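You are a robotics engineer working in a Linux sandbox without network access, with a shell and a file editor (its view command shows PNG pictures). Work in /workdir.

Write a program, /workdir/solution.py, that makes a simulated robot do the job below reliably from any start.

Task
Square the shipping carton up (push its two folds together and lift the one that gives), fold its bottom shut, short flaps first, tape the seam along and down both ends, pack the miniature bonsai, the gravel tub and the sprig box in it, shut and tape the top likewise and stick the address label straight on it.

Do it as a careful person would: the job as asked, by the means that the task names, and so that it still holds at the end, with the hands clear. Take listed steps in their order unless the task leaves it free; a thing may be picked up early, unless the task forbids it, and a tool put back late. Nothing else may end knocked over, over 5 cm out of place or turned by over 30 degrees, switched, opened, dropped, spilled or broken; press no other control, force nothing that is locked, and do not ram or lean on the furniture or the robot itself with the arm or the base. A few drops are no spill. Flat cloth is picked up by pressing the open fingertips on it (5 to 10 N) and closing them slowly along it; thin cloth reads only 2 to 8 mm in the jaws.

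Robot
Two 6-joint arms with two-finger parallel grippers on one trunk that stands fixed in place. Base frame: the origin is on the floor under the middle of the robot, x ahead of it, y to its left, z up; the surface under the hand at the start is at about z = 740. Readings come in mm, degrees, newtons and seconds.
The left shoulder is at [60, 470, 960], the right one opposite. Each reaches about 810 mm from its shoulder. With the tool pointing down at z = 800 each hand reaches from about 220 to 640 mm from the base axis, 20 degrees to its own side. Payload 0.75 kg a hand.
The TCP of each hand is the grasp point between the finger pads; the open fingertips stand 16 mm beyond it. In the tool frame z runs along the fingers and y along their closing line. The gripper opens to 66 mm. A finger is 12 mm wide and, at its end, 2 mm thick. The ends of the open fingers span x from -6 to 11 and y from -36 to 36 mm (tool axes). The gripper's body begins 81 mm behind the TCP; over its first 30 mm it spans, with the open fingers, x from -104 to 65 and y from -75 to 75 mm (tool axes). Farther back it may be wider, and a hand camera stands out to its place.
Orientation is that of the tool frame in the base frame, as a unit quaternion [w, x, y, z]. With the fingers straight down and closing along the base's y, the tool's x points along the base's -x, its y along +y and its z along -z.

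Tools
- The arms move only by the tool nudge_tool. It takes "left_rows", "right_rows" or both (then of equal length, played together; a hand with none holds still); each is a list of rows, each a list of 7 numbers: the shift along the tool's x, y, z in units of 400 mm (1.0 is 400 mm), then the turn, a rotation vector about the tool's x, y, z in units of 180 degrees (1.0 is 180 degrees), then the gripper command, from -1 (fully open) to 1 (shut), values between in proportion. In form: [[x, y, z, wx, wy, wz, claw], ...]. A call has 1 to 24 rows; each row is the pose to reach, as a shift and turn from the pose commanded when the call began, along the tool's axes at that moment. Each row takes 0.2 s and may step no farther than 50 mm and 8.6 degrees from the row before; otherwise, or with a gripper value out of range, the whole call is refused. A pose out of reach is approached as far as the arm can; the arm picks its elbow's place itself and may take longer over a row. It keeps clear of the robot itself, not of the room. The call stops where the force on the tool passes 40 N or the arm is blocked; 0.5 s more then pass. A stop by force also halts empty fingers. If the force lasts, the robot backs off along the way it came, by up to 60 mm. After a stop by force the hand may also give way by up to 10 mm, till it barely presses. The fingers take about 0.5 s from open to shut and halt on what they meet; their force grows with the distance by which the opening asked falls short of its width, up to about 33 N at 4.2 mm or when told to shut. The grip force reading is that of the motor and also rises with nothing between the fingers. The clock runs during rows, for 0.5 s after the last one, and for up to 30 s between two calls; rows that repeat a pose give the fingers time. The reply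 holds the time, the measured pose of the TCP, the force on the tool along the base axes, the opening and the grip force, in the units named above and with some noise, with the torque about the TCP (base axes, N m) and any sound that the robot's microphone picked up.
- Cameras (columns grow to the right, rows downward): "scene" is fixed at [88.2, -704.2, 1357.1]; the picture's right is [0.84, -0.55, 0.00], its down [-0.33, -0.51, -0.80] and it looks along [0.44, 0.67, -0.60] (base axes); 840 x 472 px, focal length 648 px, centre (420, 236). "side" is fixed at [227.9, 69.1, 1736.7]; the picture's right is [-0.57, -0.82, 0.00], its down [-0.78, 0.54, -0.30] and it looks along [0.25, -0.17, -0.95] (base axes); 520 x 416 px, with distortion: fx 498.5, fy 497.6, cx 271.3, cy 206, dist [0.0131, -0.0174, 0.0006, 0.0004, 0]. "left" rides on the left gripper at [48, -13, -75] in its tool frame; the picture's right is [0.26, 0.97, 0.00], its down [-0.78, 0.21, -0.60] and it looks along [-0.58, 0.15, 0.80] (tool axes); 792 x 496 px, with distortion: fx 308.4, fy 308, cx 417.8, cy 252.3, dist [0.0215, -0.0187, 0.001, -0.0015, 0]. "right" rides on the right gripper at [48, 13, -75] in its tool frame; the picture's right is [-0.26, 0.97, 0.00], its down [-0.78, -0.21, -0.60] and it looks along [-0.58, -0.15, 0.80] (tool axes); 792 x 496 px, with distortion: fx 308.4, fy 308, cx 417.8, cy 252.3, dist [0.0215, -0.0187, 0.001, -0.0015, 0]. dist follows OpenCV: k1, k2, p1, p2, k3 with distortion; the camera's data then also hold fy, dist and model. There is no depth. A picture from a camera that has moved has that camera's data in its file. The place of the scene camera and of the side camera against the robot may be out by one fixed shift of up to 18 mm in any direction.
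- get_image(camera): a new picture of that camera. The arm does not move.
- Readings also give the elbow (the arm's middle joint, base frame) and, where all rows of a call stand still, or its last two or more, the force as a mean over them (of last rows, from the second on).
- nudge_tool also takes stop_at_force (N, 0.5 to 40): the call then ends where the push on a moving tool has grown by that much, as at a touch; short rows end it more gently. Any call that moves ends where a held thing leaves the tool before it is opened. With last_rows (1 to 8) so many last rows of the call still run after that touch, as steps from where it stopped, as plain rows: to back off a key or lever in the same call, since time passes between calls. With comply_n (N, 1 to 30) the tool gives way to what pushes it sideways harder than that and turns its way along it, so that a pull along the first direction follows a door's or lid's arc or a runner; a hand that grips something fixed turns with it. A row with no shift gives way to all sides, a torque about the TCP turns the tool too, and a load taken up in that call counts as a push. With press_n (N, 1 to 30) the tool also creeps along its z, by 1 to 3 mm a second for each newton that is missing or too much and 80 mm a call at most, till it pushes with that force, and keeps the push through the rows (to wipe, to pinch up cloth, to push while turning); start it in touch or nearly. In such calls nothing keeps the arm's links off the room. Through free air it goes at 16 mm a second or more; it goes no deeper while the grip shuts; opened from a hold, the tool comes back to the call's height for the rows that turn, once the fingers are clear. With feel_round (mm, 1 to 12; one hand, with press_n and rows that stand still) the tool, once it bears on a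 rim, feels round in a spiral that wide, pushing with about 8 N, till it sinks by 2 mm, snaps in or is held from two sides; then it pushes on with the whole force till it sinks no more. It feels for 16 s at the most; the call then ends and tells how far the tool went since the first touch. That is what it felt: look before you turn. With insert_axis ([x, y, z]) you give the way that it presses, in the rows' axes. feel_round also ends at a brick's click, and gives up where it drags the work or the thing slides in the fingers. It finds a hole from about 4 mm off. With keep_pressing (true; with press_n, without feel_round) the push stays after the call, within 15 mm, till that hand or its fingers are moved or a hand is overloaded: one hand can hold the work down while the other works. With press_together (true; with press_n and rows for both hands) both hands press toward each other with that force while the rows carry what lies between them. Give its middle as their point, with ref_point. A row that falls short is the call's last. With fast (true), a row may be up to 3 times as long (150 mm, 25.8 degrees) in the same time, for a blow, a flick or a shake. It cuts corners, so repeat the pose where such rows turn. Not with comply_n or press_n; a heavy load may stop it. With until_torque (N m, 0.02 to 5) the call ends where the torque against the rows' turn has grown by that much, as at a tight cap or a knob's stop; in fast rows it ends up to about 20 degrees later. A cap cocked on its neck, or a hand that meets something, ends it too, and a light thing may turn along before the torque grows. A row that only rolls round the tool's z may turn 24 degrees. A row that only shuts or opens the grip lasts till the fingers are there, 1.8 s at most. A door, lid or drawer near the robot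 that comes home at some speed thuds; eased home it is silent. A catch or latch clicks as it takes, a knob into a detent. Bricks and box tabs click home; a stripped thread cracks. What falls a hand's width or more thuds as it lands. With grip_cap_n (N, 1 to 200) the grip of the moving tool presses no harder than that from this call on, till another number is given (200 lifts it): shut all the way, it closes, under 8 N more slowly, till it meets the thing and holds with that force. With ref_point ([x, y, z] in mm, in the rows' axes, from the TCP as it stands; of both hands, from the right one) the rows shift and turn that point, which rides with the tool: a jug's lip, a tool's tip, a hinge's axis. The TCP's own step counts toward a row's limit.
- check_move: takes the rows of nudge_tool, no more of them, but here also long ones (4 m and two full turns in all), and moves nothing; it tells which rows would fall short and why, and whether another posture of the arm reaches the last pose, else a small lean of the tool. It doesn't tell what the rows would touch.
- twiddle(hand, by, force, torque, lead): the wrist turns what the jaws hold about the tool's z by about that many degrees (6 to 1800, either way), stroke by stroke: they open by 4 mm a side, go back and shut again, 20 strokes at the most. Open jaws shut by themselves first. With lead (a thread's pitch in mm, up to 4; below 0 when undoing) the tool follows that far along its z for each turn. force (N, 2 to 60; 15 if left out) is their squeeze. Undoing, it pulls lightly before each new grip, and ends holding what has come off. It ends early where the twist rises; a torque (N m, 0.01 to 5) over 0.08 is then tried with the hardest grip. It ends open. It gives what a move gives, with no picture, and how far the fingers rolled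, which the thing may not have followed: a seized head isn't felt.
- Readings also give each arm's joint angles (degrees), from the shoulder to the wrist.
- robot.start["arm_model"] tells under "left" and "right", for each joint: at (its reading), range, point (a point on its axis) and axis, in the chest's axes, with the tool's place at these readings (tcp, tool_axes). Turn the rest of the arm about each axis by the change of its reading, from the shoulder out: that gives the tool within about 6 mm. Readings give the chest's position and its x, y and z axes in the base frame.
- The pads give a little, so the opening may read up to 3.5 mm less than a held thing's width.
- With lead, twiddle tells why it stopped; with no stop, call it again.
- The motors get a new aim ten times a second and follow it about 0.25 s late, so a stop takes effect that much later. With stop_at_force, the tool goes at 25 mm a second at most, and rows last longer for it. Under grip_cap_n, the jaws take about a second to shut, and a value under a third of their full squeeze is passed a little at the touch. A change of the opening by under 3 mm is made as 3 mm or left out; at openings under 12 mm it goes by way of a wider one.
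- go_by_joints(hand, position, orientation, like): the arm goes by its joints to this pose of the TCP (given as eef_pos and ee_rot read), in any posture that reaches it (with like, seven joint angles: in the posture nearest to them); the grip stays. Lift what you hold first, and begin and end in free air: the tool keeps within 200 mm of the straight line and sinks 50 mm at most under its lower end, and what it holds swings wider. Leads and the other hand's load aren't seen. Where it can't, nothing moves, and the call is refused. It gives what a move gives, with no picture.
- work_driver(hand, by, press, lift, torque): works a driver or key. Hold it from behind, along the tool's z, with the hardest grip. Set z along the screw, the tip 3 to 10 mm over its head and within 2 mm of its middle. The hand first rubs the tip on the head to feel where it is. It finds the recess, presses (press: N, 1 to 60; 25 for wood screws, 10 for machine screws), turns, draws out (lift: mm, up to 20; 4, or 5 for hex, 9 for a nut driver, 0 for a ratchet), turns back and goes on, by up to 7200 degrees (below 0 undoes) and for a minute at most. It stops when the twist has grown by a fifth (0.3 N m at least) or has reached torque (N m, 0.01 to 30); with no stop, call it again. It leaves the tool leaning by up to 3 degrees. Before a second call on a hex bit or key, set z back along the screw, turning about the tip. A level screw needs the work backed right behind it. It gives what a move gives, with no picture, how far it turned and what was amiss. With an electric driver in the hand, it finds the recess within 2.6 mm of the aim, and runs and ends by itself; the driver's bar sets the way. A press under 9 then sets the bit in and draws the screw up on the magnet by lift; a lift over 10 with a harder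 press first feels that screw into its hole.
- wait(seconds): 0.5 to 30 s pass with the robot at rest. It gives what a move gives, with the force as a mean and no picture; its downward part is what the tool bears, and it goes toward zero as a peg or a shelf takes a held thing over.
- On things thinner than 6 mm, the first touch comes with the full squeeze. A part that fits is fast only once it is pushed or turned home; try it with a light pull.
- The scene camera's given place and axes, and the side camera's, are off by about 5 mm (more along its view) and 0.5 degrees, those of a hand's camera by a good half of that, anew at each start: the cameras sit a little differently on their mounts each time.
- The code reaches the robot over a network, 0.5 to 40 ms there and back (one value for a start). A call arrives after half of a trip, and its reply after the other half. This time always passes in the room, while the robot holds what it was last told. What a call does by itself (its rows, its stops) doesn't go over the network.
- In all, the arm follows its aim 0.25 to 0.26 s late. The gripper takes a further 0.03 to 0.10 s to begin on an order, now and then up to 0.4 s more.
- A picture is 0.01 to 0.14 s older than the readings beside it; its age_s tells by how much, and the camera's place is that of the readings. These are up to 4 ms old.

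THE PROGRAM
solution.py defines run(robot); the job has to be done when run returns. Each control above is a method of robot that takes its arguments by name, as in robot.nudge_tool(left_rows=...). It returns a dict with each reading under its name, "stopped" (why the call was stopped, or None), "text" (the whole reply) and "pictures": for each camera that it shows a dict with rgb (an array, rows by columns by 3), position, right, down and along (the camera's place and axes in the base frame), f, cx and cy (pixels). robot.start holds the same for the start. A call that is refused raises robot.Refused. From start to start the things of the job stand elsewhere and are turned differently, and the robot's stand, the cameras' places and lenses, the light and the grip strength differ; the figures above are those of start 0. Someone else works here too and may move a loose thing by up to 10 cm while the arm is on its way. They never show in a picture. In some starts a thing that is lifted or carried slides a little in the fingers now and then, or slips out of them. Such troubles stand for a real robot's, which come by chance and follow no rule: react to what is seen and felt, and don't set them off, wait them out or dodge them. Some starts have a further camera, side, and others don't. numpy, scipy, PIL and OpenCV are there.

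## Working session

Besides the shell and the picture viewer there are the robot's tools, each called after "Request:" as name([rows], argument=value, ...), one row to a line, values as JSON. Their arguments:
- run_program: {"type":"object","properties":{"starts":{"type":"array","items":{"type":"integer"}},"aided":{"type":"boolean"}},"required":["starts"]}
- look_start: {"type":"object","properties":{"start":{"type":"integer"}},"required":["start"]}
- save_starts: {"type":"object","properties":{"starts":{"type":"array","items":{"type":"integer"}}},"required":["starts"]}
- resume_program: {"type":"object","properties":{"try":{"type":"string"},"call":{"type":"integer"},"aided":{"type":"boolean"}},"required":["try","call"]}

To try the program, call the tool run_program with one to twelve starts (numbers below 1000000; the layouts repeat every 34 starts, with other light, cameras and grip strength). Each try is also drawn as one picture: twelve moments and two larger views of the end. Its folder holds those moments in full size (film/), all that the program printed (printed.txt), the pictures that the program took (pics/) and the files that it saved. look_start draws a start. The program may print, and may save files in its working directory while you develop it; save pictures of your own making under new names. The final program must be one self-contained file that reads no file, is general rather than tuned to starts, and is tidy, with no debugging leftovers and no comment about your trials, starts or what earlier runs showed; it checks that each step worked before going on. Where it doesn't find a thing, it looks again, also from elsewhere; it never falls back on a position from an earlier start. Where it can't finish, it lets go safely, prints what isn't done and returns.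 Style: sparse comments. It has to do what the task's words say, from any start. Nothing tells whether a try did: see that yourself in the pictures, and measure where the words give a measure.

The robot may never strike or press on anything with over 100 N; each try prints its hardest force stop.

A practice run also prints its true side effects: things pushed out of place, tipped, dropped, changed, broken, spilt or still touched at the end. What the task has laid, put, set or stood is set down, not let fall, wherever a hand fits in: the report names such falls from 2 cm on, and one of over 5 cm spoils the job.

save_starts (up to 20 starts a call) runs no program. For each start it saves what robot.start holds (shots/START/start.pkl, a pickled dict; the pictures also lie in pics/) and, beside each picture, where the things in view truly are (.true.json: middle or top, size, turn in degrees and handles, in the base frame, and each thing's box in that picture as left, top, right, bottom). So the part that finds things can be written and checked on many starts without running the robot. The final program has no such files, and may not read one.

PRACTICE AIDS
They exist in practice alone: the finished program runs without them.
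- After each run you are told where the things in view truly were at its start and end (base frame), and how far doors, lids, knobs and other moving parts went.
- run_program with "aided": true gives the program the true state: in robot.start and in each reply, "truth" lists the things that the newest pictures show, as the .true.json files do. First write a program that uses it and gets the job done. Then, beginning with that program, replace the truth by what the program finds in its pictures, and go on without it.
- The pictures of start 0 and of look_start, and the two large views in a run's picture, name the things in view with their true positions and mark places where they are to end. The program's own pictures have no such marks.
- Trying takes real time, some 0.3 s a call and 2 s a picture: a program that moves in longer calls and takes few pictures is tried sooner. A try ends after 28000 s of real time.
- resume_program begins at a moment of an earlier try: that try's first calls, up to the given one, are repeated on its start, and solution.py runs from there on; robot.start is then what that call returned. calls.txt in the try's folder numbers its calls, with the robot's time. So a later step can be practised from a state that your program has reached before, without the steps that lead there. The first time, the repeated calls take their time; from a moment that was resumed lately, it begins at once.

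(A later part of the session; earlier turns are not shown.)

```bash
cd /workdir && cat src/a_kin.py src/b_rig.py
```

```text
"""Builds, packs, tapes and labels a shipping carton with two arms. Millimetres, degrees and newtons throughout."""
from copy import copy
from itertools import product

import cv2
import numpy as np
from scipy.spatial.transform import Rotation

HANDS=('left','right')
SIDE={'left':-1,'right':1}
OTHER={'left':'right','right':'left'}
TABLE=740.
UP=np.array([0,0,1.])
Q_LOW=np.array([-175,-104,2,-175,-105,-175.])
Q_HIGH=np.array([175,70,155,175,126,175.])
STIFFNESS=np.array([72,160,136,100,60,20.])
FLANGE_TO_TOOL=np.array([[0,0,1.],[0,1,0],[-1,0,0]])
WRIST=199.6
TIP=16.
norm=np.linalg.norm

class Trouble(Exception):
    """A step did not go as planned."""

#: Geometry and kinematics
def sin(deg): return np.sin(np.radians(deg))
def cos(deg): return np.cos(np.radians(deg))
def rx(deg): c,s=cos(deg),sin(deg); return np.array([[1,0,0],[0,c,-s],[0,s,c]])
def ry(deg): c,s=cos(deg),sin(deg); return np.array([[c,0,s],[0,1,0],[-s,0,c]])
def rz(deg): c,s=cos(deg),sin(deg); return np.array([[c,-s,0],[s,c,0],[0,0,1]])
def spin(vector): return Rotation.from_rotvec(vector,degrees=True).as_matrix()
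def spin_of(R): return Rotation.from_matrix(R).as_rotvec(degrees=True)
def wrap(deg,period=360): return (deg+period/2)%period-period/2
def unit(v): return np.asarray(v,float)/norm(v,axis=-1,keepdims=True)
def level(head): return np.array([cos(head),sin(head),0.])
def bearing(v): return np.degrees(np.arctan2(v[1],v[0]))
def cross(a,b): return a[...,[1,2,0]]*b[...,[2,0,1]]-a[...,[2,0,1]]*b[...,[1,2,0]]
def frame(z,y):
    z=unit(z); y=unit(y-z*(y@z))
    return np.stack([cross(y,z),y,z],1)
def orient(head,down,roll=0.):
    """Tool orientation; at roll 0 the fingers close level and the camera is underneath."""
    return rz(head)@ry(down)@FLANGE_TO_TOOL@rz(roll)
def by_tip(point,R): return point-R[:,2]*TIP,R
def shoulder(hand): return np.array([60,-470.*SIDE[hand],960])
def chain(hand,q):
    """TCP, tool axes, and a point on and the direction of each joint axis."""
    s=SIDE[hand]; base=shoulder(hand); waist=rz(s*q[0]); upper=waist@ry(q[1]); fore=upper@ry(q[2]-90)
    elbow=base+upper@[60,0,300]; wrist=elbow+fore[:,0]*300; flange=fore@rx(s*q[3])@ry(q[4])
    axes=np.array([s*UP,upper[:,1],upper[:,1],s*fore[:,0],flange[:,1],s*flange[:,0]])
    return wrist+flange[:,0]*WRIST,flange@rx(s*q[5])@FLANGE_TO_TOOL,np.array([base,base,elbow,wrist,wrist,wrist]),axes
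def fk(hand,q): return chain(hand,q)[:2]
def mounted(hand,error,p,R): M=spin(error[3:]); return shoulder(hand)+M@(p-shoulder(hand))+error[:3],M@R
def chains(hand,Q):
    """Elbows, wrists, TCPs and tool axes of many postures at once."""
    s=SIDE[hand]
    def about(axis,deg): return Rotation.from_rotvec(deg[:,None]*np.eye(3)[axis],degrees=True).as_matrix()
    upper=about(2,s*Q[:,0])@about(1,Q[:,1]); fore=upper@about(1,Q[:,2]-90)
    elbow=shoulder(hand)+upper@[60,0,300]; wrist=elbow+fore[...,0]*300
    flange=fore@about(0,s*Q[:,3])@about(1,Q[:,4])@about(0,s*Q[:,5])
    return elbow,wrist,wrist+flange[...,0]*WRIST,flange@FLANGE_TO_TOOL
def ik(hand,p,R,near=None):
    s=SIDE[hand]; wrist=p-R[:,2]*WRIST-shoulder(hand); r=np.hypot(*wrist[:2]); span=norm(wrist); upper=np.hypot(60,300)
    if not 60<span<upper+299: return None
    lean=np.arctan2(r,wrist[2])-np.arccos((upper**2+span**2-300**2)/(2*upper*span))
    pitch=np.degrees(np.arctan2(upper*np.cos(lean)-wrist[2],r-upper*np.sin(lean)))
    q2=np.degrees(lean-np.arctan2(60,300)); M=(rz(bearing(wrist))@ry(pitch)).T@R@FLANGE_TO_TOOL.T
    hand_angles=np.degrees([s*np.arctan2(M[1,0],-M[2,0]),np.arccos(np.clip(M[0,0],-1,1)),s*np.arctan2(M[0,1],M[0,2])])
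    q=np.array([s*bearing(wrist),q2,pitch-q2+90,*hand_angles])
    if near is None: return q
    options=np.array([q,flipped(q)]); options[:,3::2]=near[3::2]+wrap(options[:,3::2]-near[3::2])
    return options[np.abs(options-near).sum(1).argmin()]
def flipped(q): return np.array([*q[:3],wrap(q[3]+180),-q[4],wrap(q[5]+180)])
def jacobian(hand,q):
    p,_,points,axes=chain(hand,q)
    return np.vstack([cross(axes,p-points).T/1000,axes.T])
def slack(hand,q):
    """How far each joint sags under the arm's weight, and how far friction makes it trail."""
    p,_,points,axes=chain(hand,q); base,elbow,wrist=points[1:4]; load=np.zeros(6)
    for mass,centre,n in((.8,base+.68*(elbow-base),2),(.75,elbow+.6*(wrist-elbow),3),(.95,(wrist+p)/2,6)):
        load[:n]+=(cross(centre-points[:n],-UP*mass*.00981)*axes[:n]).sum(1)
    return load*[0,.135,.15,.3,.15,0],np.array([.21,.2+.05*abs(load[1]),.42,.1,.1,.22])
def hand_balls(hand,gap):
    """Spheres (x, y, z, radius) that cover the gripper, in tool axes."""
    fingers=[(0,s*(gap/2+y),z,r) for s in(-1,1) for y,z,r in((1,12,6),(4,0,11),(8,-18,17),(12,-40,24),(12,-62,26))]
    rail=[(x,y,-85,18) for x in(-17,17) for y in(-60,-30,0,30,60)]
    body=[(-5,0,-115,42),(0,0,-160,42),(0,0,-200,45),(-90,0,-113,35),(-55,0,-110,25),(50,13*SIDE[hand],-85,25)]
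    return np.array(fingers+rail+body,float)
def arm_balls(hand,Q,gap,load=()):
    elbow,wrist,p,R=chains(hand,np.atleast_2d(Q)); balls=np.vstack([hand_balls(hand,gap),*load]); t=np.linspace(0,.85,5)[:,None]
    centres=[p[:,None]+balls[:,:3]@R.transpose(0,2,1),elbow[:,None]+(wrist-elbow)[:,None]*t,shoulder(hand)+(elbow-shoulder(hand))[:,None]*t[2:]]
    return np.concatenate(centres,1),np.r_[balls[:,3],[40]*5,[50]*3]
def spare(hand,Q):
    """Least room to the joint limits, the wrist's singularity, full stretch and the robot's trunk."""
    Q=np.atleast_2d(Q); centres,radii=arm_balls(hand,Q,66); stretch=norm(chains(hand,Q)[1]-shoulder(hand),axis=1).max()
    trunk=(np.maximum(centres[...,0]-174,centres[...,2]-846)-radii).min()+6
    return min((Q-Q_LOW).min(),(Q_HIGH-Q).min(),np.abs(Q[:,4]).min()-10,(592-stretch)*.7,trunk)
def postures(hand,path):
    """The better of the two wrist branches along a path of poses: its spare room and joint angles."""
    Q=[]
    for p,R,*_ in path:
        Q.append(ik(hand,p,R,Q[-1] if Q else None))
        if Q[-1] is None: return -99,None
    Q=np.array(Q); other=(Q-Q[0])*[1,1,1,1,-1,1]+flipped(Q[0])
    return max(((spare(hand,x),x) for x in(Q,other)),key=lambda option:min(option[0],20)+3*(option[1][0,4]>0))
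def block(centre,head,size): return np.array(centre,float),rz(head),np.array(size,float)/2
def block_gap(thing,points):
    centre,R,half=thing; beyond=np.abs((points-centre)@R)-half
    return norm(np.maximum(beyond,0),axis=-1)+np.minimum(beyond.max(-1),0)

#: Moving the soft arms
class Arm:
    """One arm: what it was told, what it should reach, and the errors of its joints, its camera and its stand."""
    def __init__(self,hand,reading):
        self.hand=hand; self.error=np.zeros(18); self.gap=66.; self.load=()
        self.update(reading); self.forget(); camera=reading['pictures'][hand]; p,R=self.read
        self.lens=(R.T@(np.array(camera['position'])-p),R.T@camera_axes(camera))
    def update(self,reading):
        w,x,y,z=reading[self.hand+'_ee_rot']
        self.read=(np.array(reading[self.hand+'_eef_pos'],float),Rotation.from_quat([x,y,z,w]).as_matrix())
        self.angles=self.refined(np.delete(reading[self.hand+'_joint angles'],2),*self.read)
        self.opening=reading[self.hand+'_opening']
    def refined(self,q,p,R):
        """Joint readings sharpened by the finer reading of the tool's pose."""
        rough,axes=fk(self.hand,q); J=jacobian(self.hand,q); J[:3]*=5
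        error=np.r_[(p-rough)/200,np.radians(spin_of(R@axes.T))]
        return q+np.degrees(np.linalg.solve(J.T@J+.01*np.eye(6),J.T@error))
    def forget(self):
        self.told=self.read; self.lost=True; self.goal=None; self.bias=np.zeros(6); self.way=np.zeros(6); self.exert()
    def exert(self,force=(0,0,0),torque=(0,0,0)): self.wrench=np.r_[force,torque].astype(float)
    @property
    def q(self): return self.angles+self.error[:6]
    @property
    def pose(self): return mounted(self.hand,self.error[12:],*fk(self.hand,self.q))
    @property
    def aim(self): return self.goal or self.pose
    @property
    def miss(self): return self.pose[0]-self.aim[0]
    def give(self,direction):
        """Millimetres that the tool yields for each newton along a direction."""
        lever=direction@jacobian(self.hand,self.q)[:3]
        return 1000*(lever*lever/STIFFNESS).sum()
    def solved(self,p,R,near): return ik(self.hand,*mounted(self.hand,-self.error[12:],p,R),near)
    def line(self,p,R=None,gap=None,step=40.):
        p0,R0=self.aim; turn=np.zeros(3) if R is None else spin_of(R0.T@R)
        n=int(max(1,np.ceil(norm(p-p0)/step),np.ceil(norm(turn)/7)))
        return [(p0+(p-p0)*k/n,R0@spin(turn*k/n),gap) for k in range(1,n+1)]
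    def commands(self,path):
        """Poses to ask for so that the tool truly follows the path and exerts its wrench."""
        q=moved=self.q; out=[]
        for p,R,*gap in path:
            q=self.solved(p,R,q)
            if q is None or abs(q[4])<6: raise Trouble(f'the {self.hand} hand cannot reach {np.round(p)}')
            sag,friction=slack(self.hand,q); going=np.abs(q-moved)>.06
            self.way=np.where(going,np.sign(q-moved),self.way*.7); moved=np.where(going,q,moved)
            strain=np.degrees(jacobian(self.hand,q).T@self.wrench/STIFFNESS)
            asked=np.clip(q-self.error[:6]-sag+friction*self.way+self.bias+strain,Q_LOW+.3,Q_HIGH-.3)
            out.append((*fk(self.hand,asked),gap[0] if gap else None))
        self.goal=tuple(path[-1][:2])
        return out

class Rig:
    """Both arms, the cameras and the things that the arms must keep clear of."""
    def __init__(self,robot):
        self.robot=robot; self.arms={hand:Arm(hand,robot.start) for hand in HANDS}
        self.things={}; self.places={}; self.carton=None; self.edge=self.ground=None; self.heard=''; self.scene_error=np.zeros(6); self.tints={}
    def __getitem__(self,hand): return self.arms[hand]
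    def call(self,control,**arguments):
        try: reply=getattr(self.robot,control)(**arguments)
        except self.robot.Refused as refusal: raise Trouble(f'{control} was refused: {refusal}')
        for arm in self.arms.values(): arm.update(reply)
        self.heard+=' '+(reply.get('heard') or '')
        return reply
    def wait(self,seconds): self.call('wait',seconds=seconds)
    def play(self,paths,**options):
        """Runs a path of (position, orientation, finger gap) for one hand or both together."""
        n=max(map(len,paths.values())); asked={h:self[h].commands(path+path[-1:]*(n-len(path))) for h,path in paths.items()}
        rows={h:[] for h in paths}; last={h:self[h].told for h in paths}
        for k in range(n):
            steps={h:(asked[h][k][0]-last[h][0],spin_of(last[h][1].T@asked[h][k][1])) for h in paths}
            m=int(max(max(norm(shift)/49,norm(turn)/8.4) for shift,turn in steps.values()))+1
            for h,(shift,turn) in steps.items():
                rows[h]+=[(last[h][0]+shift*j/m,last[h][1]@spin(turn*j/m),asked[h][k][2]) for j in range(1,m+1)]; last[h]=asked[h][k]
        n=len(rows[h])
        for batch in np.array_split(np.arange(n),(n+23)//24):
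            arguments={}
            for h in paths:
                arm=self[h]; p0,R0=arm.told; arguments[h+'_rows']=[]
                for p,R,gap in(rows[h][k] for k in batch):
                    arm.gap=arm.gap if gap is None else gap
                    row=(*((p-p0)@R0/400),*(spin_of(R0.T@R)/180),np.clip(1-arm.gap/33,-1,1))
                    arguments[h+'_rows'].append([float(value) for value in row])
                arm.told=(p,R)
            reply=self.call('nudge_tool',**arguments,**options)
            why=reply['stopped'] or next((line for line in reply['text'].split('\n') if 'out of reach' in line),None)
            if why:
                for h in HANDS:
                    if h in paths or h in why: self[h].forget()
                raise Trouble(why)
    def move(self,hand,p,R=None,gap=None,step=40.): self.play({hand:self[hand].line(p,R,gap,step)})
    def shift(self,hand,by,gap=None,step=40.): self.move(hand,self[hand].aim[0]+by,None,gap,step)
    def move_both(self,poses,step=40.): self.play({h:self[h].line(*pose,step=step) for h,pose in poses.items()})
    def grip(self,hands,gap,rows=4,**options): self.play({h:[(*self[h].aim,gap)]*rows for h in hands},**options)
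    def settle(self,*hands,tolerance=1.,tries=4,most=1.5):
        """Trims the joints' aim until the tools stand where they should."""
        for _ in range(tries):
            off=[self[h] for h in hands if norm(self[h].miss)>tolerance]
            if not off: break
            for arm in off: arm.bias=np.clip(arm.bias+.85*(arm.solved(*arm.aim,arm.q)-arm.q),-most,most)
            self.play({arm.hand:[arm.aim] for arm in off})
    def hop(self,hand,q):
        """Goes by the joints, which also makes the commanded pose known again."""
        arm=self[hand]; asked=np.clip(q-arm.error[:6]-slack(hand,q)[0],Q_LOW+.3,Q_HIGH-.3); p,R=fk(hand,asked); x,y,z,w=Rotation.from_matrix(R).as_quat().tolist()
        self.call('go_by_joints',hand=hand,position=p.tolist(),orientation=[w,x,y,z],like=np.insert(asked,2,0).tolist())
        arm.told=(p,R); arm.goal=mounted(hand,arm.error[12:],*fk(hand,q)); arm.lost=False
    def clearance(self,hand,Q,gap=None,skip=(),alone=False):
        """Distance from the arm to the table, the trunk, the known things and the other arm, for each posture."""
        arm,other=self[hand],self[OTHER[hand]]; centres,radii=arm_balls(hand,Q,arm.gap if gap is None else gap,arm.load)
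        gaps=[block_gap(thing,centres) for name,thing in self.things.items() if name not in skip]
        gaps.append(np.maximum(centres[...,0]-174,centres[...,2]-846)+8+30*alone)
        gaps.append(np.maximum(norm(centres[...,:2]-shoulder(hand)[:2],axis=-1)-70,centres[...,2]-1020)+999*(np.arange(len(radii))>=len(radii)-8))
        if 'table' not in skip: gaps.append(centres[...,2]-TABLE)
        if not alone:
            (others,),sizes=arm_balls(other.hand,other.q,other.gap,other.load)
            squares=(centres**2).sum(-1)[...,None]-2*centres@others.T+(others**2).sum(-1)
            gaps.append((np.sqrt(np.maximum(squares,0))-sizes).min(-1)-10)
        return (np.min(gaps,0)-radii).min(1)
    def rate(self,hand,path,gap=0,skip=('carton','table'),enough=15):
        """How comfortably a hand can follow a path; below zero it cannot."""
        room,Q=postures(hand,path)
        return room if Q is None else min(room,self.clearance(hand,Q,gap,skip,True).min(),enough)
    def route(self,hand,start,end,gap,room=25.):
        """A way through joint space, found with two random trees."""
        ends=self.clearance(hand,np.array([start,end]),gap)-3; rng=np.random.default_rng(1)
        def span(a,b): return norm((a-b)*[8,8,6,3,4,1.5],axis=-1)
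        def free(a,b):
            Q=np.linspace(a,b,int(span(a,b)/22)+2); needed=np.minimum(ends[0]+.1*span(Q,start),ends[1]+.1*span(Q,end))
            return (self.clearance(hand,Q,gap)>=np.minimum(room,needed)).all()
        if free(start,end): return [start,end]
        low=[-60,-80,22,-170,min(16,start[4],end[4]),-170]; trees=([[start]],[[end]])
        for k in range(1500):
            scatter=rng.normal(size=6)*[8,12,12,20,15,20]*rng.uniform(.3,1.5+k/200)
            q=np.clip(start+(end-start)*rng.choice([0,1,rng.random()])+scatter,low,Q_HIGH-8); joined=[]
            for tree in trees:
                branch=min(tree,key=lambda way:span(way[-1],q))
                if free(branch[-1],q): tree.append(branch+[q]); joined.append(branch)
            if len(joined)==2: break
        else: raise Trouble(f'there is no free way for the {hand} hand')
        way=joined[0]+[q]+joined[1][::-1]
        for _ in range(25):
            i,j=sorted(rng.choice(len(way)-1,2,replace=False)); a,b=(way[n]+(way[n+1]-way[n])*rng.random() for n in(i,j))
            if free(a,b): way=way[:i+1]+[a,b]+way[j+1:]
        return way
    def travel(self,hand,pose,gap=None,then=()):
        """Goes round all known things to a pose, in the posture that suits the path which follows."""
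        arm=self[hand]; room,Q=postures(hand,[pose,*then])
        if room<-4: raise Trouble(f'the {hand} hand cannot reach {np.round(pose[0])}')
        if arm.lost: self.hop(hand,arm.q)
        way=self.route(hand,arm.q,Q[0],max(arm.gap,gap or 0)); Q=np.vstack([np.linspace(a,b,30) for a,b in zip(way,way[1:])])
        p,R=chains(hand,Q)[2:]; turns=np.degrees(Rotation.from_matrix(R[:-1].transpose(0,2,1)@R[1:]).magnitude())
        cost=np.r_[0,np.cumsum(np.max([norm(np.diff(p,axis=0),axis=1)/40,turns/7.2,np.abs(np.diff(Q,axis=0)).max(1)/11],0)+1e-9)]
        marks=np.linspace(0,cost[-1],int(cost[-1])+2)[1:]; rows=[]; side=np.sign(arm.q[4]); arm.bias=np.zeros(6); arm.exert()
        for q in np.stack([np.interp(marks,cost,joint) for joint in Q.T],1):
            if q[4]*side>=9: rows.append((*fk(hand,q),gap)); continue
            if rows: self.play({hand:rows})
            self.hop(hand,q); rows=[]; side=np.sign(q[4])*(abs(q[4])>=9)
        self.play({hand:rows or [(*pose[:2],gap)]})
    def look(self,*cameras): return [View(self,name,self.robot.get_image(camera=name)['pictures'][name]) for name in cameras]
```

```bash
cd /workdir && cat src/c_see.py
```

```text
#: Seeing
def camera_axes(picture):
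    u,_,v=np.linalg.svd(np.array([picture['right'],picture['down'],picture['along']],float).T)
    return u@v
def ramp(x,low,high): return np.clip((x-low)/(high-low),0,1)
def colour_is(kind,colours):
    """How well balanced colours (log red/green, log green/blue, log brightness) suit a kind of surface."""
    a,b,light=np.moveaxis(colours,-1,0)
    if kind=='table': return ramp(-a,.12,.22)*ramp(-np.abs(b),-.3,-.2)
    if kind=='solid': return 1-colour_is('table',colours)
    if kind=='card': return ramp(a+b,.16,.3)*ramp(a,-.02,.06)*ramp(b-.4*a,-.1,0)
    if kind=='red': return ramp(a,.4,.6)*ramp(-np.abs(b),-.45,-.33)
    if kind=='green': return ramp(-a,.15,.3)*ramp(b,.22,.4)
    if kind=='purple': return ramp(a,0,.12)*ramp(-b,.12,.28)
    if kind=='white': return ramp(-np.hypot(a,b),-.24,-.14)*ramp(light,-.1,.15)
    return ramp(-np.hypot(a,b),-.26,-.16)*ramp(-light,.35,.6)

class View:
    """A picture with balanced colours, the true place of its camera and the arms as they stood."""
    def __init__(self,rig,name,picture):
        self.name=name; self.given=(np.array(picture['position'],float),camera_axes(picture))
        self.focal=np.array([picture['f'],picture.get('fy',picture['f'])]); self.centre=np.array([picture['cx'],picture['cy']])-.5
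        self.dist=np.array(picture.get('dist',[0]*5),float); self.rgb=cv2.GaussianBlur(picture['rgb'].astype(np.float32),(0,0),.7)
        balls=[arm_balls(arm.hand,arm.q,arm.opening) for arm in rig.arms.values()]
        self.balls=np.vstack([np.c_[centres[0],radii] for centres,radii in balls])
        if name=='scene': self.place(rig.scene_error)
        else:
            arm=rig[name]; self.lens=arm.lens; R=self.given[1]@arm.lens[1].T
            self.angles=arm.refined(arm.angles,self.given[0]-R@arm.lens[0],R); self.place(arm.error)
        self.balls=self.balls[norm(self.balls[:,:3]-self.p,axis=1)>self.balls[:,3]+12]
        self.balance(rig.tints)
    def balance(self,tints):
        """Takes out the camera's colour cast and exposure by the look of the table."""
        logs=np.log(self.rgb+8); self.colours=np.dstack([logs[...,0]-logs[...,1],logs[...,1]-logs[...,2],logs.mean(2)])
        points=patch(320,700,-500,440,TABLE,12)[None]; uv=self.pixels(points); colours=self.sample(self.colours,uv)
        teal=self.shows(points)&(colours[...,0]<-.18)&(np.abs(colours[...,1])<.25)&(colours[...,2]>4)
        unclipped=colours[teal&(self.sample(self.rgb,uv).max(2)<235)]; count,tint=tints.get(self.name,(40,np.zeros(2)))
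        if len(unclipped)>max(count,.6*teal.sum()): tint=np.median(unclipped[:,:2],0)-[-.36,.03]; tints[self.name]=(len(unclipped),tint)
        self.colours-=np.float32([*tint,np.median(colours[teal][:,2]) if teal.sum()>30 else 5])
    def place(self,error):
        if self.name=='scene': self.p,self.R=self.given[0]+error[:3],spin(error[3:])@self.given[1]
        else:
            p,R=mounted(self.name,error[12:],*fk(self.name,self.angles+error[:6])); self.p,self.R=p+R@(self.lens[0]+error[6:9]),R@spin(error[9:12])@self.lens[1]
    def pixels(self,points):
        local=(points-self.p)@self.R; x,y=np.moveaxis(np.clip(local[...,:2]/np.maximum(local[...,2:],1),-4,4),-1,0)
        k=self.dist; r2=np.minimum(x*x+y*y,3.2); radial=1+r2*(k[0]+r2*(k[1]+r2*k[4]))
        bent=[x*radial+2*k[2]*x*y+k[3]*(r2+2*x*x),y*radial+k[2]*(r2+2*y*y)+2*k[3]*x*y]
        return np.stack(bent,-1)*self.focal+self.centre
    def shows(self,points):
        """Whether points lie within the picture and not behind an arm."""
        uv=self.pixels(points); rays=points-self.p; depth=norm(rays,axis=-1,keepdims=True); to_balls=self.balls[:,:3]-self.p; along=rays@to_balls.T/depth
        hidden=((to_balls**2).sum(1)-along**2<self.balls[:,3]**2)&(along>0)&(along<depth+self.balls[:,3])
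        return (rays@self.R[:,2]>15)&(uv>3).all(-1)&(uv<np.array(self.rgb.shape[1::-1])-4).all(-1)&~hidden.any(-1)
    def sample(self,image,uv): return cv2.remap(image,uv.astype(np.float32),None,cv2.INTER_LINEAR,borderMode=cv2.BORDER_REPLICATE)
    def votes(self,kind,points):
        """+1 where a grid of points shows that kind of surface, -1 where it shows another, 0 where it is hidden."""
        colours=self.sample(self.colours,self.pixels(points)); known=self.shows(points)*(1 if kind=='dark' else 1-colour_is('dark',colours))
        return (2*colour_is(kind,colours)-1)*known,known

def slab(corner,a,b,c): ring=corner+np.array([a*0,a,a+b,b]); return np.array([ring,ring+c])
def brick(low,high): low=np.array(low,float); return slab(low,*np.diag(high-low))
def drum(x,y,z0,z1,r0,r1=None,n=20):
    angles=np.arange(n)*360/n
    return np.array([np.c_[x+r*cos(angles),y+r*sin(angles),np.full(n,z)] for z,r in((z0,r0),(z1,r1 or r0))])
def placed(parts,p,R): return [(kind,prism@R.T+p) for kind,prism in parts]
def faces(prism):
    """Outward normals and offsets of a prism's sides and two caps."""
    ring=prism[0]; cap=cross(ring[1]-ring[0],ring[2]-ring[1]); points=np.vstack([ring,prism[:,0]])
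    normals=unit(np.vstack([cross(np.roll(ring,-1,0)-ring,prism[1]-ring),cap,cap]))
    normals*=np.sign(((points-prism.mean((0,1)))*normals).sum(1))[:,None]
    return normals,(normals*points).sum(1)
def entry(eye,rays,planes):
    """Where along each ray a convex body begins; infinite if the ray misses it."""
    slope=rays@planes[0].T+1e-9; t=(planes[1]-planes[0]@eye)/slope
    near,far=np.where(slope<0,t,0).max(1),np.where(slope>0,t,np.inf).min(1)
    return np.where(near<far,near,np.inf)
def corners(parts): return np.vstack([prism.reshape(-1,3) for _,prism in parts])
def outline(view,parts,step):
    """Points on the visible outline of the parts, as weights on their corners, with outward directions and kinds."""
    points=corners(parts); planes=[faces(prism) for _,prism in parts]; rows=[]; first=0
    for number,(kind,prism) in enumerate(parts):
        n=prism.shape[1]; front=planes[number][0]@view.p>planes[number][1]
        for i in range(n if kind else 0):
            j=(i+1)%n
            for a,b,face in((i,j,n),(n+i,n+j,n+1),(j,n+j,j)):
                if front[i]!=front[face]:
                    count=int(norm(points[first+a]-points[first+b])/step+.5); rows+=[(first+a,first+b,(k+.5)/count,number) for k in range(count)]
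        first+=2*n
    a,b,t,owner=np.array(rows).reshape(-1,4).T; a,b,owner=a.astype(int),b.astype(int),owner.astype(int); index=np.arange(len(t))
    weights=np.zeros((len(t),len(points))); weights[index,a]=1-t; weights[index,b]=t
    on=weights@points; rays=on-view.p; along=unit(points[b]-points[a]); out=unit(cross(along,rays))
    out*=np.sign(((on-np.array([prism.mean((0,1)) for _,prism in parts])[owner])*out).sum(1))[:,None]
    margin=out*norm(rays,axis=1,keepdims=True)*4/view.focal[0]; kinds=np.array([kind for kind,_ in parts])[owner]; keep=view.shows(on)&view.shows(on+margin)
    probes=np.vstack([rays+margin*t for t in(.12,.5,1)])
    for (kind,_),body in zip(parts,planes):
        keep&=entry(view.p,probes,body).reshape(3,-1).min(0)>np.where((kinds==kind)|(kinds=='solid'),9,1)
    uv=view.pixels(on); normal=unit((view.pixels(on+along)-uv)[:,::-1]*[1,-1]+1e-9)
    normal*=np.sign(((view.pixels(on+out)-uv)*normal).sum(1))[:,None]
    return weights[keep],uv[keep],normal[keep],kinds[keep]
def edges(view,parts,reach,step):
    """Where the picture shows the parts' outline, searched up to reach pixels to either side."""
    weights,uv,normal,kinds=outline(view,parts,step)
    if not len(uv): return weights,uv,normal,0
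    offsets=np.arange(-reach-4,reach+4.1,.5); line=uv[:,None]+normal[:,None]*offsets[:,None]; colours=view.sample(view.colours,line); rgb=view.sample(view.rgb,line)
    inside=np.zeros(line.shape[:2]); dark=colour_is('dark',colours)*np.isin(kinds,('card','solid'))[:,None]
    for kind in set(kinds): inside[kinds==kind]=colour_is(kind,colours[kinds==kind])
    inside*=1-dark; outside=(1-inside)*(1-dark); slope=norm(rgb[:,9:-7]-rgb[:,7:-9],axis=2)
    gate=np.maximum(inside[:,3:-13],inside[:,:-16])*np.minimum(outside[:,13:-3],outside[:,16:])
    peak=np.pad((slope[:,1:-1]>=slope[:,:-2])&(slope[:,1:-1]>=slope[:,2:]),((0,0),(1,1)))
    score=peak*(gate>.4)*(slope>4)*np.sqrt(slope)*gate/(1+(offsets[8:-8]/reach)**2); k=score.argmax(1); found=score.max(1)>0
    before,at,after=(slope[np.arange(len(k)),np.clip(k+i,0,slope.shape[1]-1)] for i in(-1,0,1))
    shift=offsets[8:-8][k]+.25*(before-after)/np.minimum(before-2*at+after,-1e-6)
    return weights[found],(uv+normal*shift[:,None])[found],normal[found],(found|(dark.max(1)<.5)).sum()
def solve(errors,x,guess,spread,scale,groups=None):
    """Robust least squares near a guess. Each group of errors may share a small shift of its picture."""
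    J=np.stack([(errors(x+step)-errors(x-step))*5 for step in np.eye(len(x))*.1],1); e=errors(x); prior=1/np.asarray(spread,float)**2; start=x-guess
    if groups is not None: J=np.c_[J,groups]; prior=np.r_[prior,[1.5]*groups.shape[1]]; start=np.r_[start,np.zeros(groups.shape[1])]
    step=np.zeros(len(prior))
    for width in scale*np.array([3,2,1.4,1,1,1]):
        weight=.25/(1+((e+J@step)/width)**2)**2; H=J.T@(J*weight[:,None])+np.diag(prior)
        step=-np.linalg.solve(H,J.T@(weight*e)+prior*start)
    return x+step[:len(x)],e+J@step,np.sqrt(np.diag(np.linalg.inv(H)))[:len(x)]
def fit(views,shape,guess,spread,reaches=(24,12,6,4),step=7.):
    """Fits the numbers of a shape to its outline. Returns them, the share of outline confirmed, and their uncertainty."""
    x=guess=np.array(guess,float)
    for reach in reaches:
        seen=[edges(view,shape(x),reach,step) for view in views]; total=sum(s[3] for s in seen)
        if sum(len(s[1]) for s in seen)<10: return guess,0.,np.array(spread,float)
        def errors(x):
            points=corners(shape(x))
            return np.concatenate([((view.pixels(weights@points)-uv)*normal).sum(1) for view,(weights,uv,normal,_) in zip(views,seen)])
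        groups=np.vstack([np.kron(np.eye(len(views))[k],s[2]) for k,s in enumerate(seen)])
        x,left,doubt=solve(errors,x,guess,spread,max(1.5,reach/3),groups)
    return x,(np.abs(left)<2).sum()/total,doubt
def search(views,marks,low,high,heads,cell=5.,taken=()):
    """Best place and heading on the table for marks (kind, points on the thing), with the share of votes for it."""
    size=int(max(np.hypot(*points[:,:2].T).max() for _,points in marks)/cell)+1
    X,Y=np.meshgrid(*(np.arange(a-size*cell,b+(size+1)*cell,cell) for a,b in zip(low,high))); layers=[]
    for kind,points in marks:
        heights=np.round(points[:,2]/6)*6
        for z in set(heights):
            votes,known=np.sum([view.votes(kind,np.dstack([X,Y,X*0+TABLE+z])) for view in views],0)
            layers.append(((votes/(known+.5)).astype(np.float32),points[heights==z]))
    best=(-np.inf,None); barred=sum(block_gap(thing,np.dstack([X,Y,X*0+TABLE+9])[size:-size,size:-size])<10 for thing in taken)
    for head in heads:
        score=-1e4*barred
        for votes,points in layers:
            kernel=np.zeros((2*size+1,)*2,np.float32); i,j=(np.round(points@rz(head).T/cell).astype(int)+size).T[:2]; np.add.at(kernel,(j,i),1)
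            score=score+cv2.matchTemplate(votes,kernel,cv2.TM_CCORR)
        j,i=np.unravel_index(score.argmax(),score.shape); share=score[j,i]/sum(len(points) for _,points in marks)
        if share>best[0]: best=(share,np.array([low[0]+i*cell,low[1]+j*cell,head]))
    return best[::-1]
def patch(x0,x1,y0,y1,z,step=10):
    return np.array([(x,y,z) for x in np.linspace(x0,x1,int((x1-x0)/step)+1) for y in np.linspace(y0,y1,int((y1-y0)/step)+1)],float)

class Carton:
    """The carton's state. u runs along the seam, v across it and z along the tube; the flaps at +z are the ones worked on."""
    BOARD,FLAP,TOP=3.5,76.3,57.2
    def __init__(self,x,y,head,shear=90.,lying=False,closed_below=False):
        self.x,self.y,self.head,self.shear,self.lying,self.closed_below=x,y,head,shear,lying,closed_below
        self.left=self.right=self.front=self.back=0.
    def but(self,**changes): other=copy(self); vars(other).update(changes); return other
    def toward(self,goal,t): return self.but(**{key:getattr(self,key)*(1-t)+getattr(goal,key)*t for key in('x','y','head')})
    @property
    def d(self): return level(self.head)
    @property
    def v(self): return level(self.head+90)
    @property
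    def mid(self): return np.array([self.x,self.y,TABLE+(self.TOP if self.closed_below else 131.5)])
    def at(self,u,v,z):
        """A point from the standing carton's middle, or from the table under the lying carton's lower wall."""
        return np.array([self.x,self.y,TABLE if self.lying else self.mid[2]])+self.d*u+self.v*v+UP*z
    def wall(self,name):
        """Middle, outward and lengthwise direction, length and hinge height of a wall of the standing carton."""
        slant=level(self.head+self.shear); sign=-1 if name in('left','front') else 1
        if name in('left','right'): middle,out,along,length,hinge=self.d*110,level(self.head+self.shear-90),slant,150,51.8
        else: middle,out,along,length,hinge=slant*75,self.v,self.d,220,55.7
        return self.mid+sign*(middle+out*self.BOARD/2),sign*out,along,length,hinge
    def flap(self,name,angle,radius,off=0.,along=0.):
        middle,out,way,_,hinge=self.wall(name)
        return middle+UP*hinge+radius*(UP*cos(angle)-out*sin(angle))+off*(out*cos(angle)+UP*sin(angle))+way*along
    def parts(self):
        boards=[]
        for name in('left','right','front','back'):
            middle,out,along,length,hinge=self.wall(name); width=length-(7 if length<200 else 5)
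            boards.append(slab(middle-along*length/2-out*self.BOARD/2-UP*hinge,along*length,UP*2*hinge,out*self.BOARD))
            for up,angle in((UP,getattr(self,name)),(-UP,90*self.closed_below)):
                way,thick=up*cos(angle)-out*sin(angle),(out*cos(angle)+up*sin(angle))*self.BOARD
                boards.append(slab(middle+up*hinge-along*width/2-thick/2,along*width,way*self.FLAP,thick))
        boards=np.array(boards)
        if self.lying: boards=(boards-self.mid)@spin(self.d*90).T+self.at(75*cos(self.shear),0,self.BOARD+75*sin(self.shear))
        return [('card',board) for board in boards]
    def block(self):
        local=(corners(self.parts())-self.mid)@rz(self.head); low,high=local.min(0),local.max(0)
        return block(self.mid+rz(self.head)@(low+high)/2,self.head,high-low)
    def marks(self):
        t=np.array(list(product((.08,.36,.64,.92),repeat=2))); boards=[board.mean(0) for _,board in self.but(x=0,y=0,head=0).parts()]
        return [('card',np.vstack([b[0]+t[:,:1]*(b[1]-b[0])+t[:,1:]*(b[3]-b[0]) for b in boards])-UP*TABLE)]
    def fitted(self,views,reaches=(24,12,6,4),**spreads):
        keys={'x':25,'y':25,'head':8,**spreads}
        def state(x): return self.but(**dict(zip(keys,x)))
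        x,share,doubt=fit(views,lambda x:state(x).parts(),[getattr(self,key) for key in keys],list(keys.values()),reaches)
        return state(x),share,dict(zip(keys,doubt))
```

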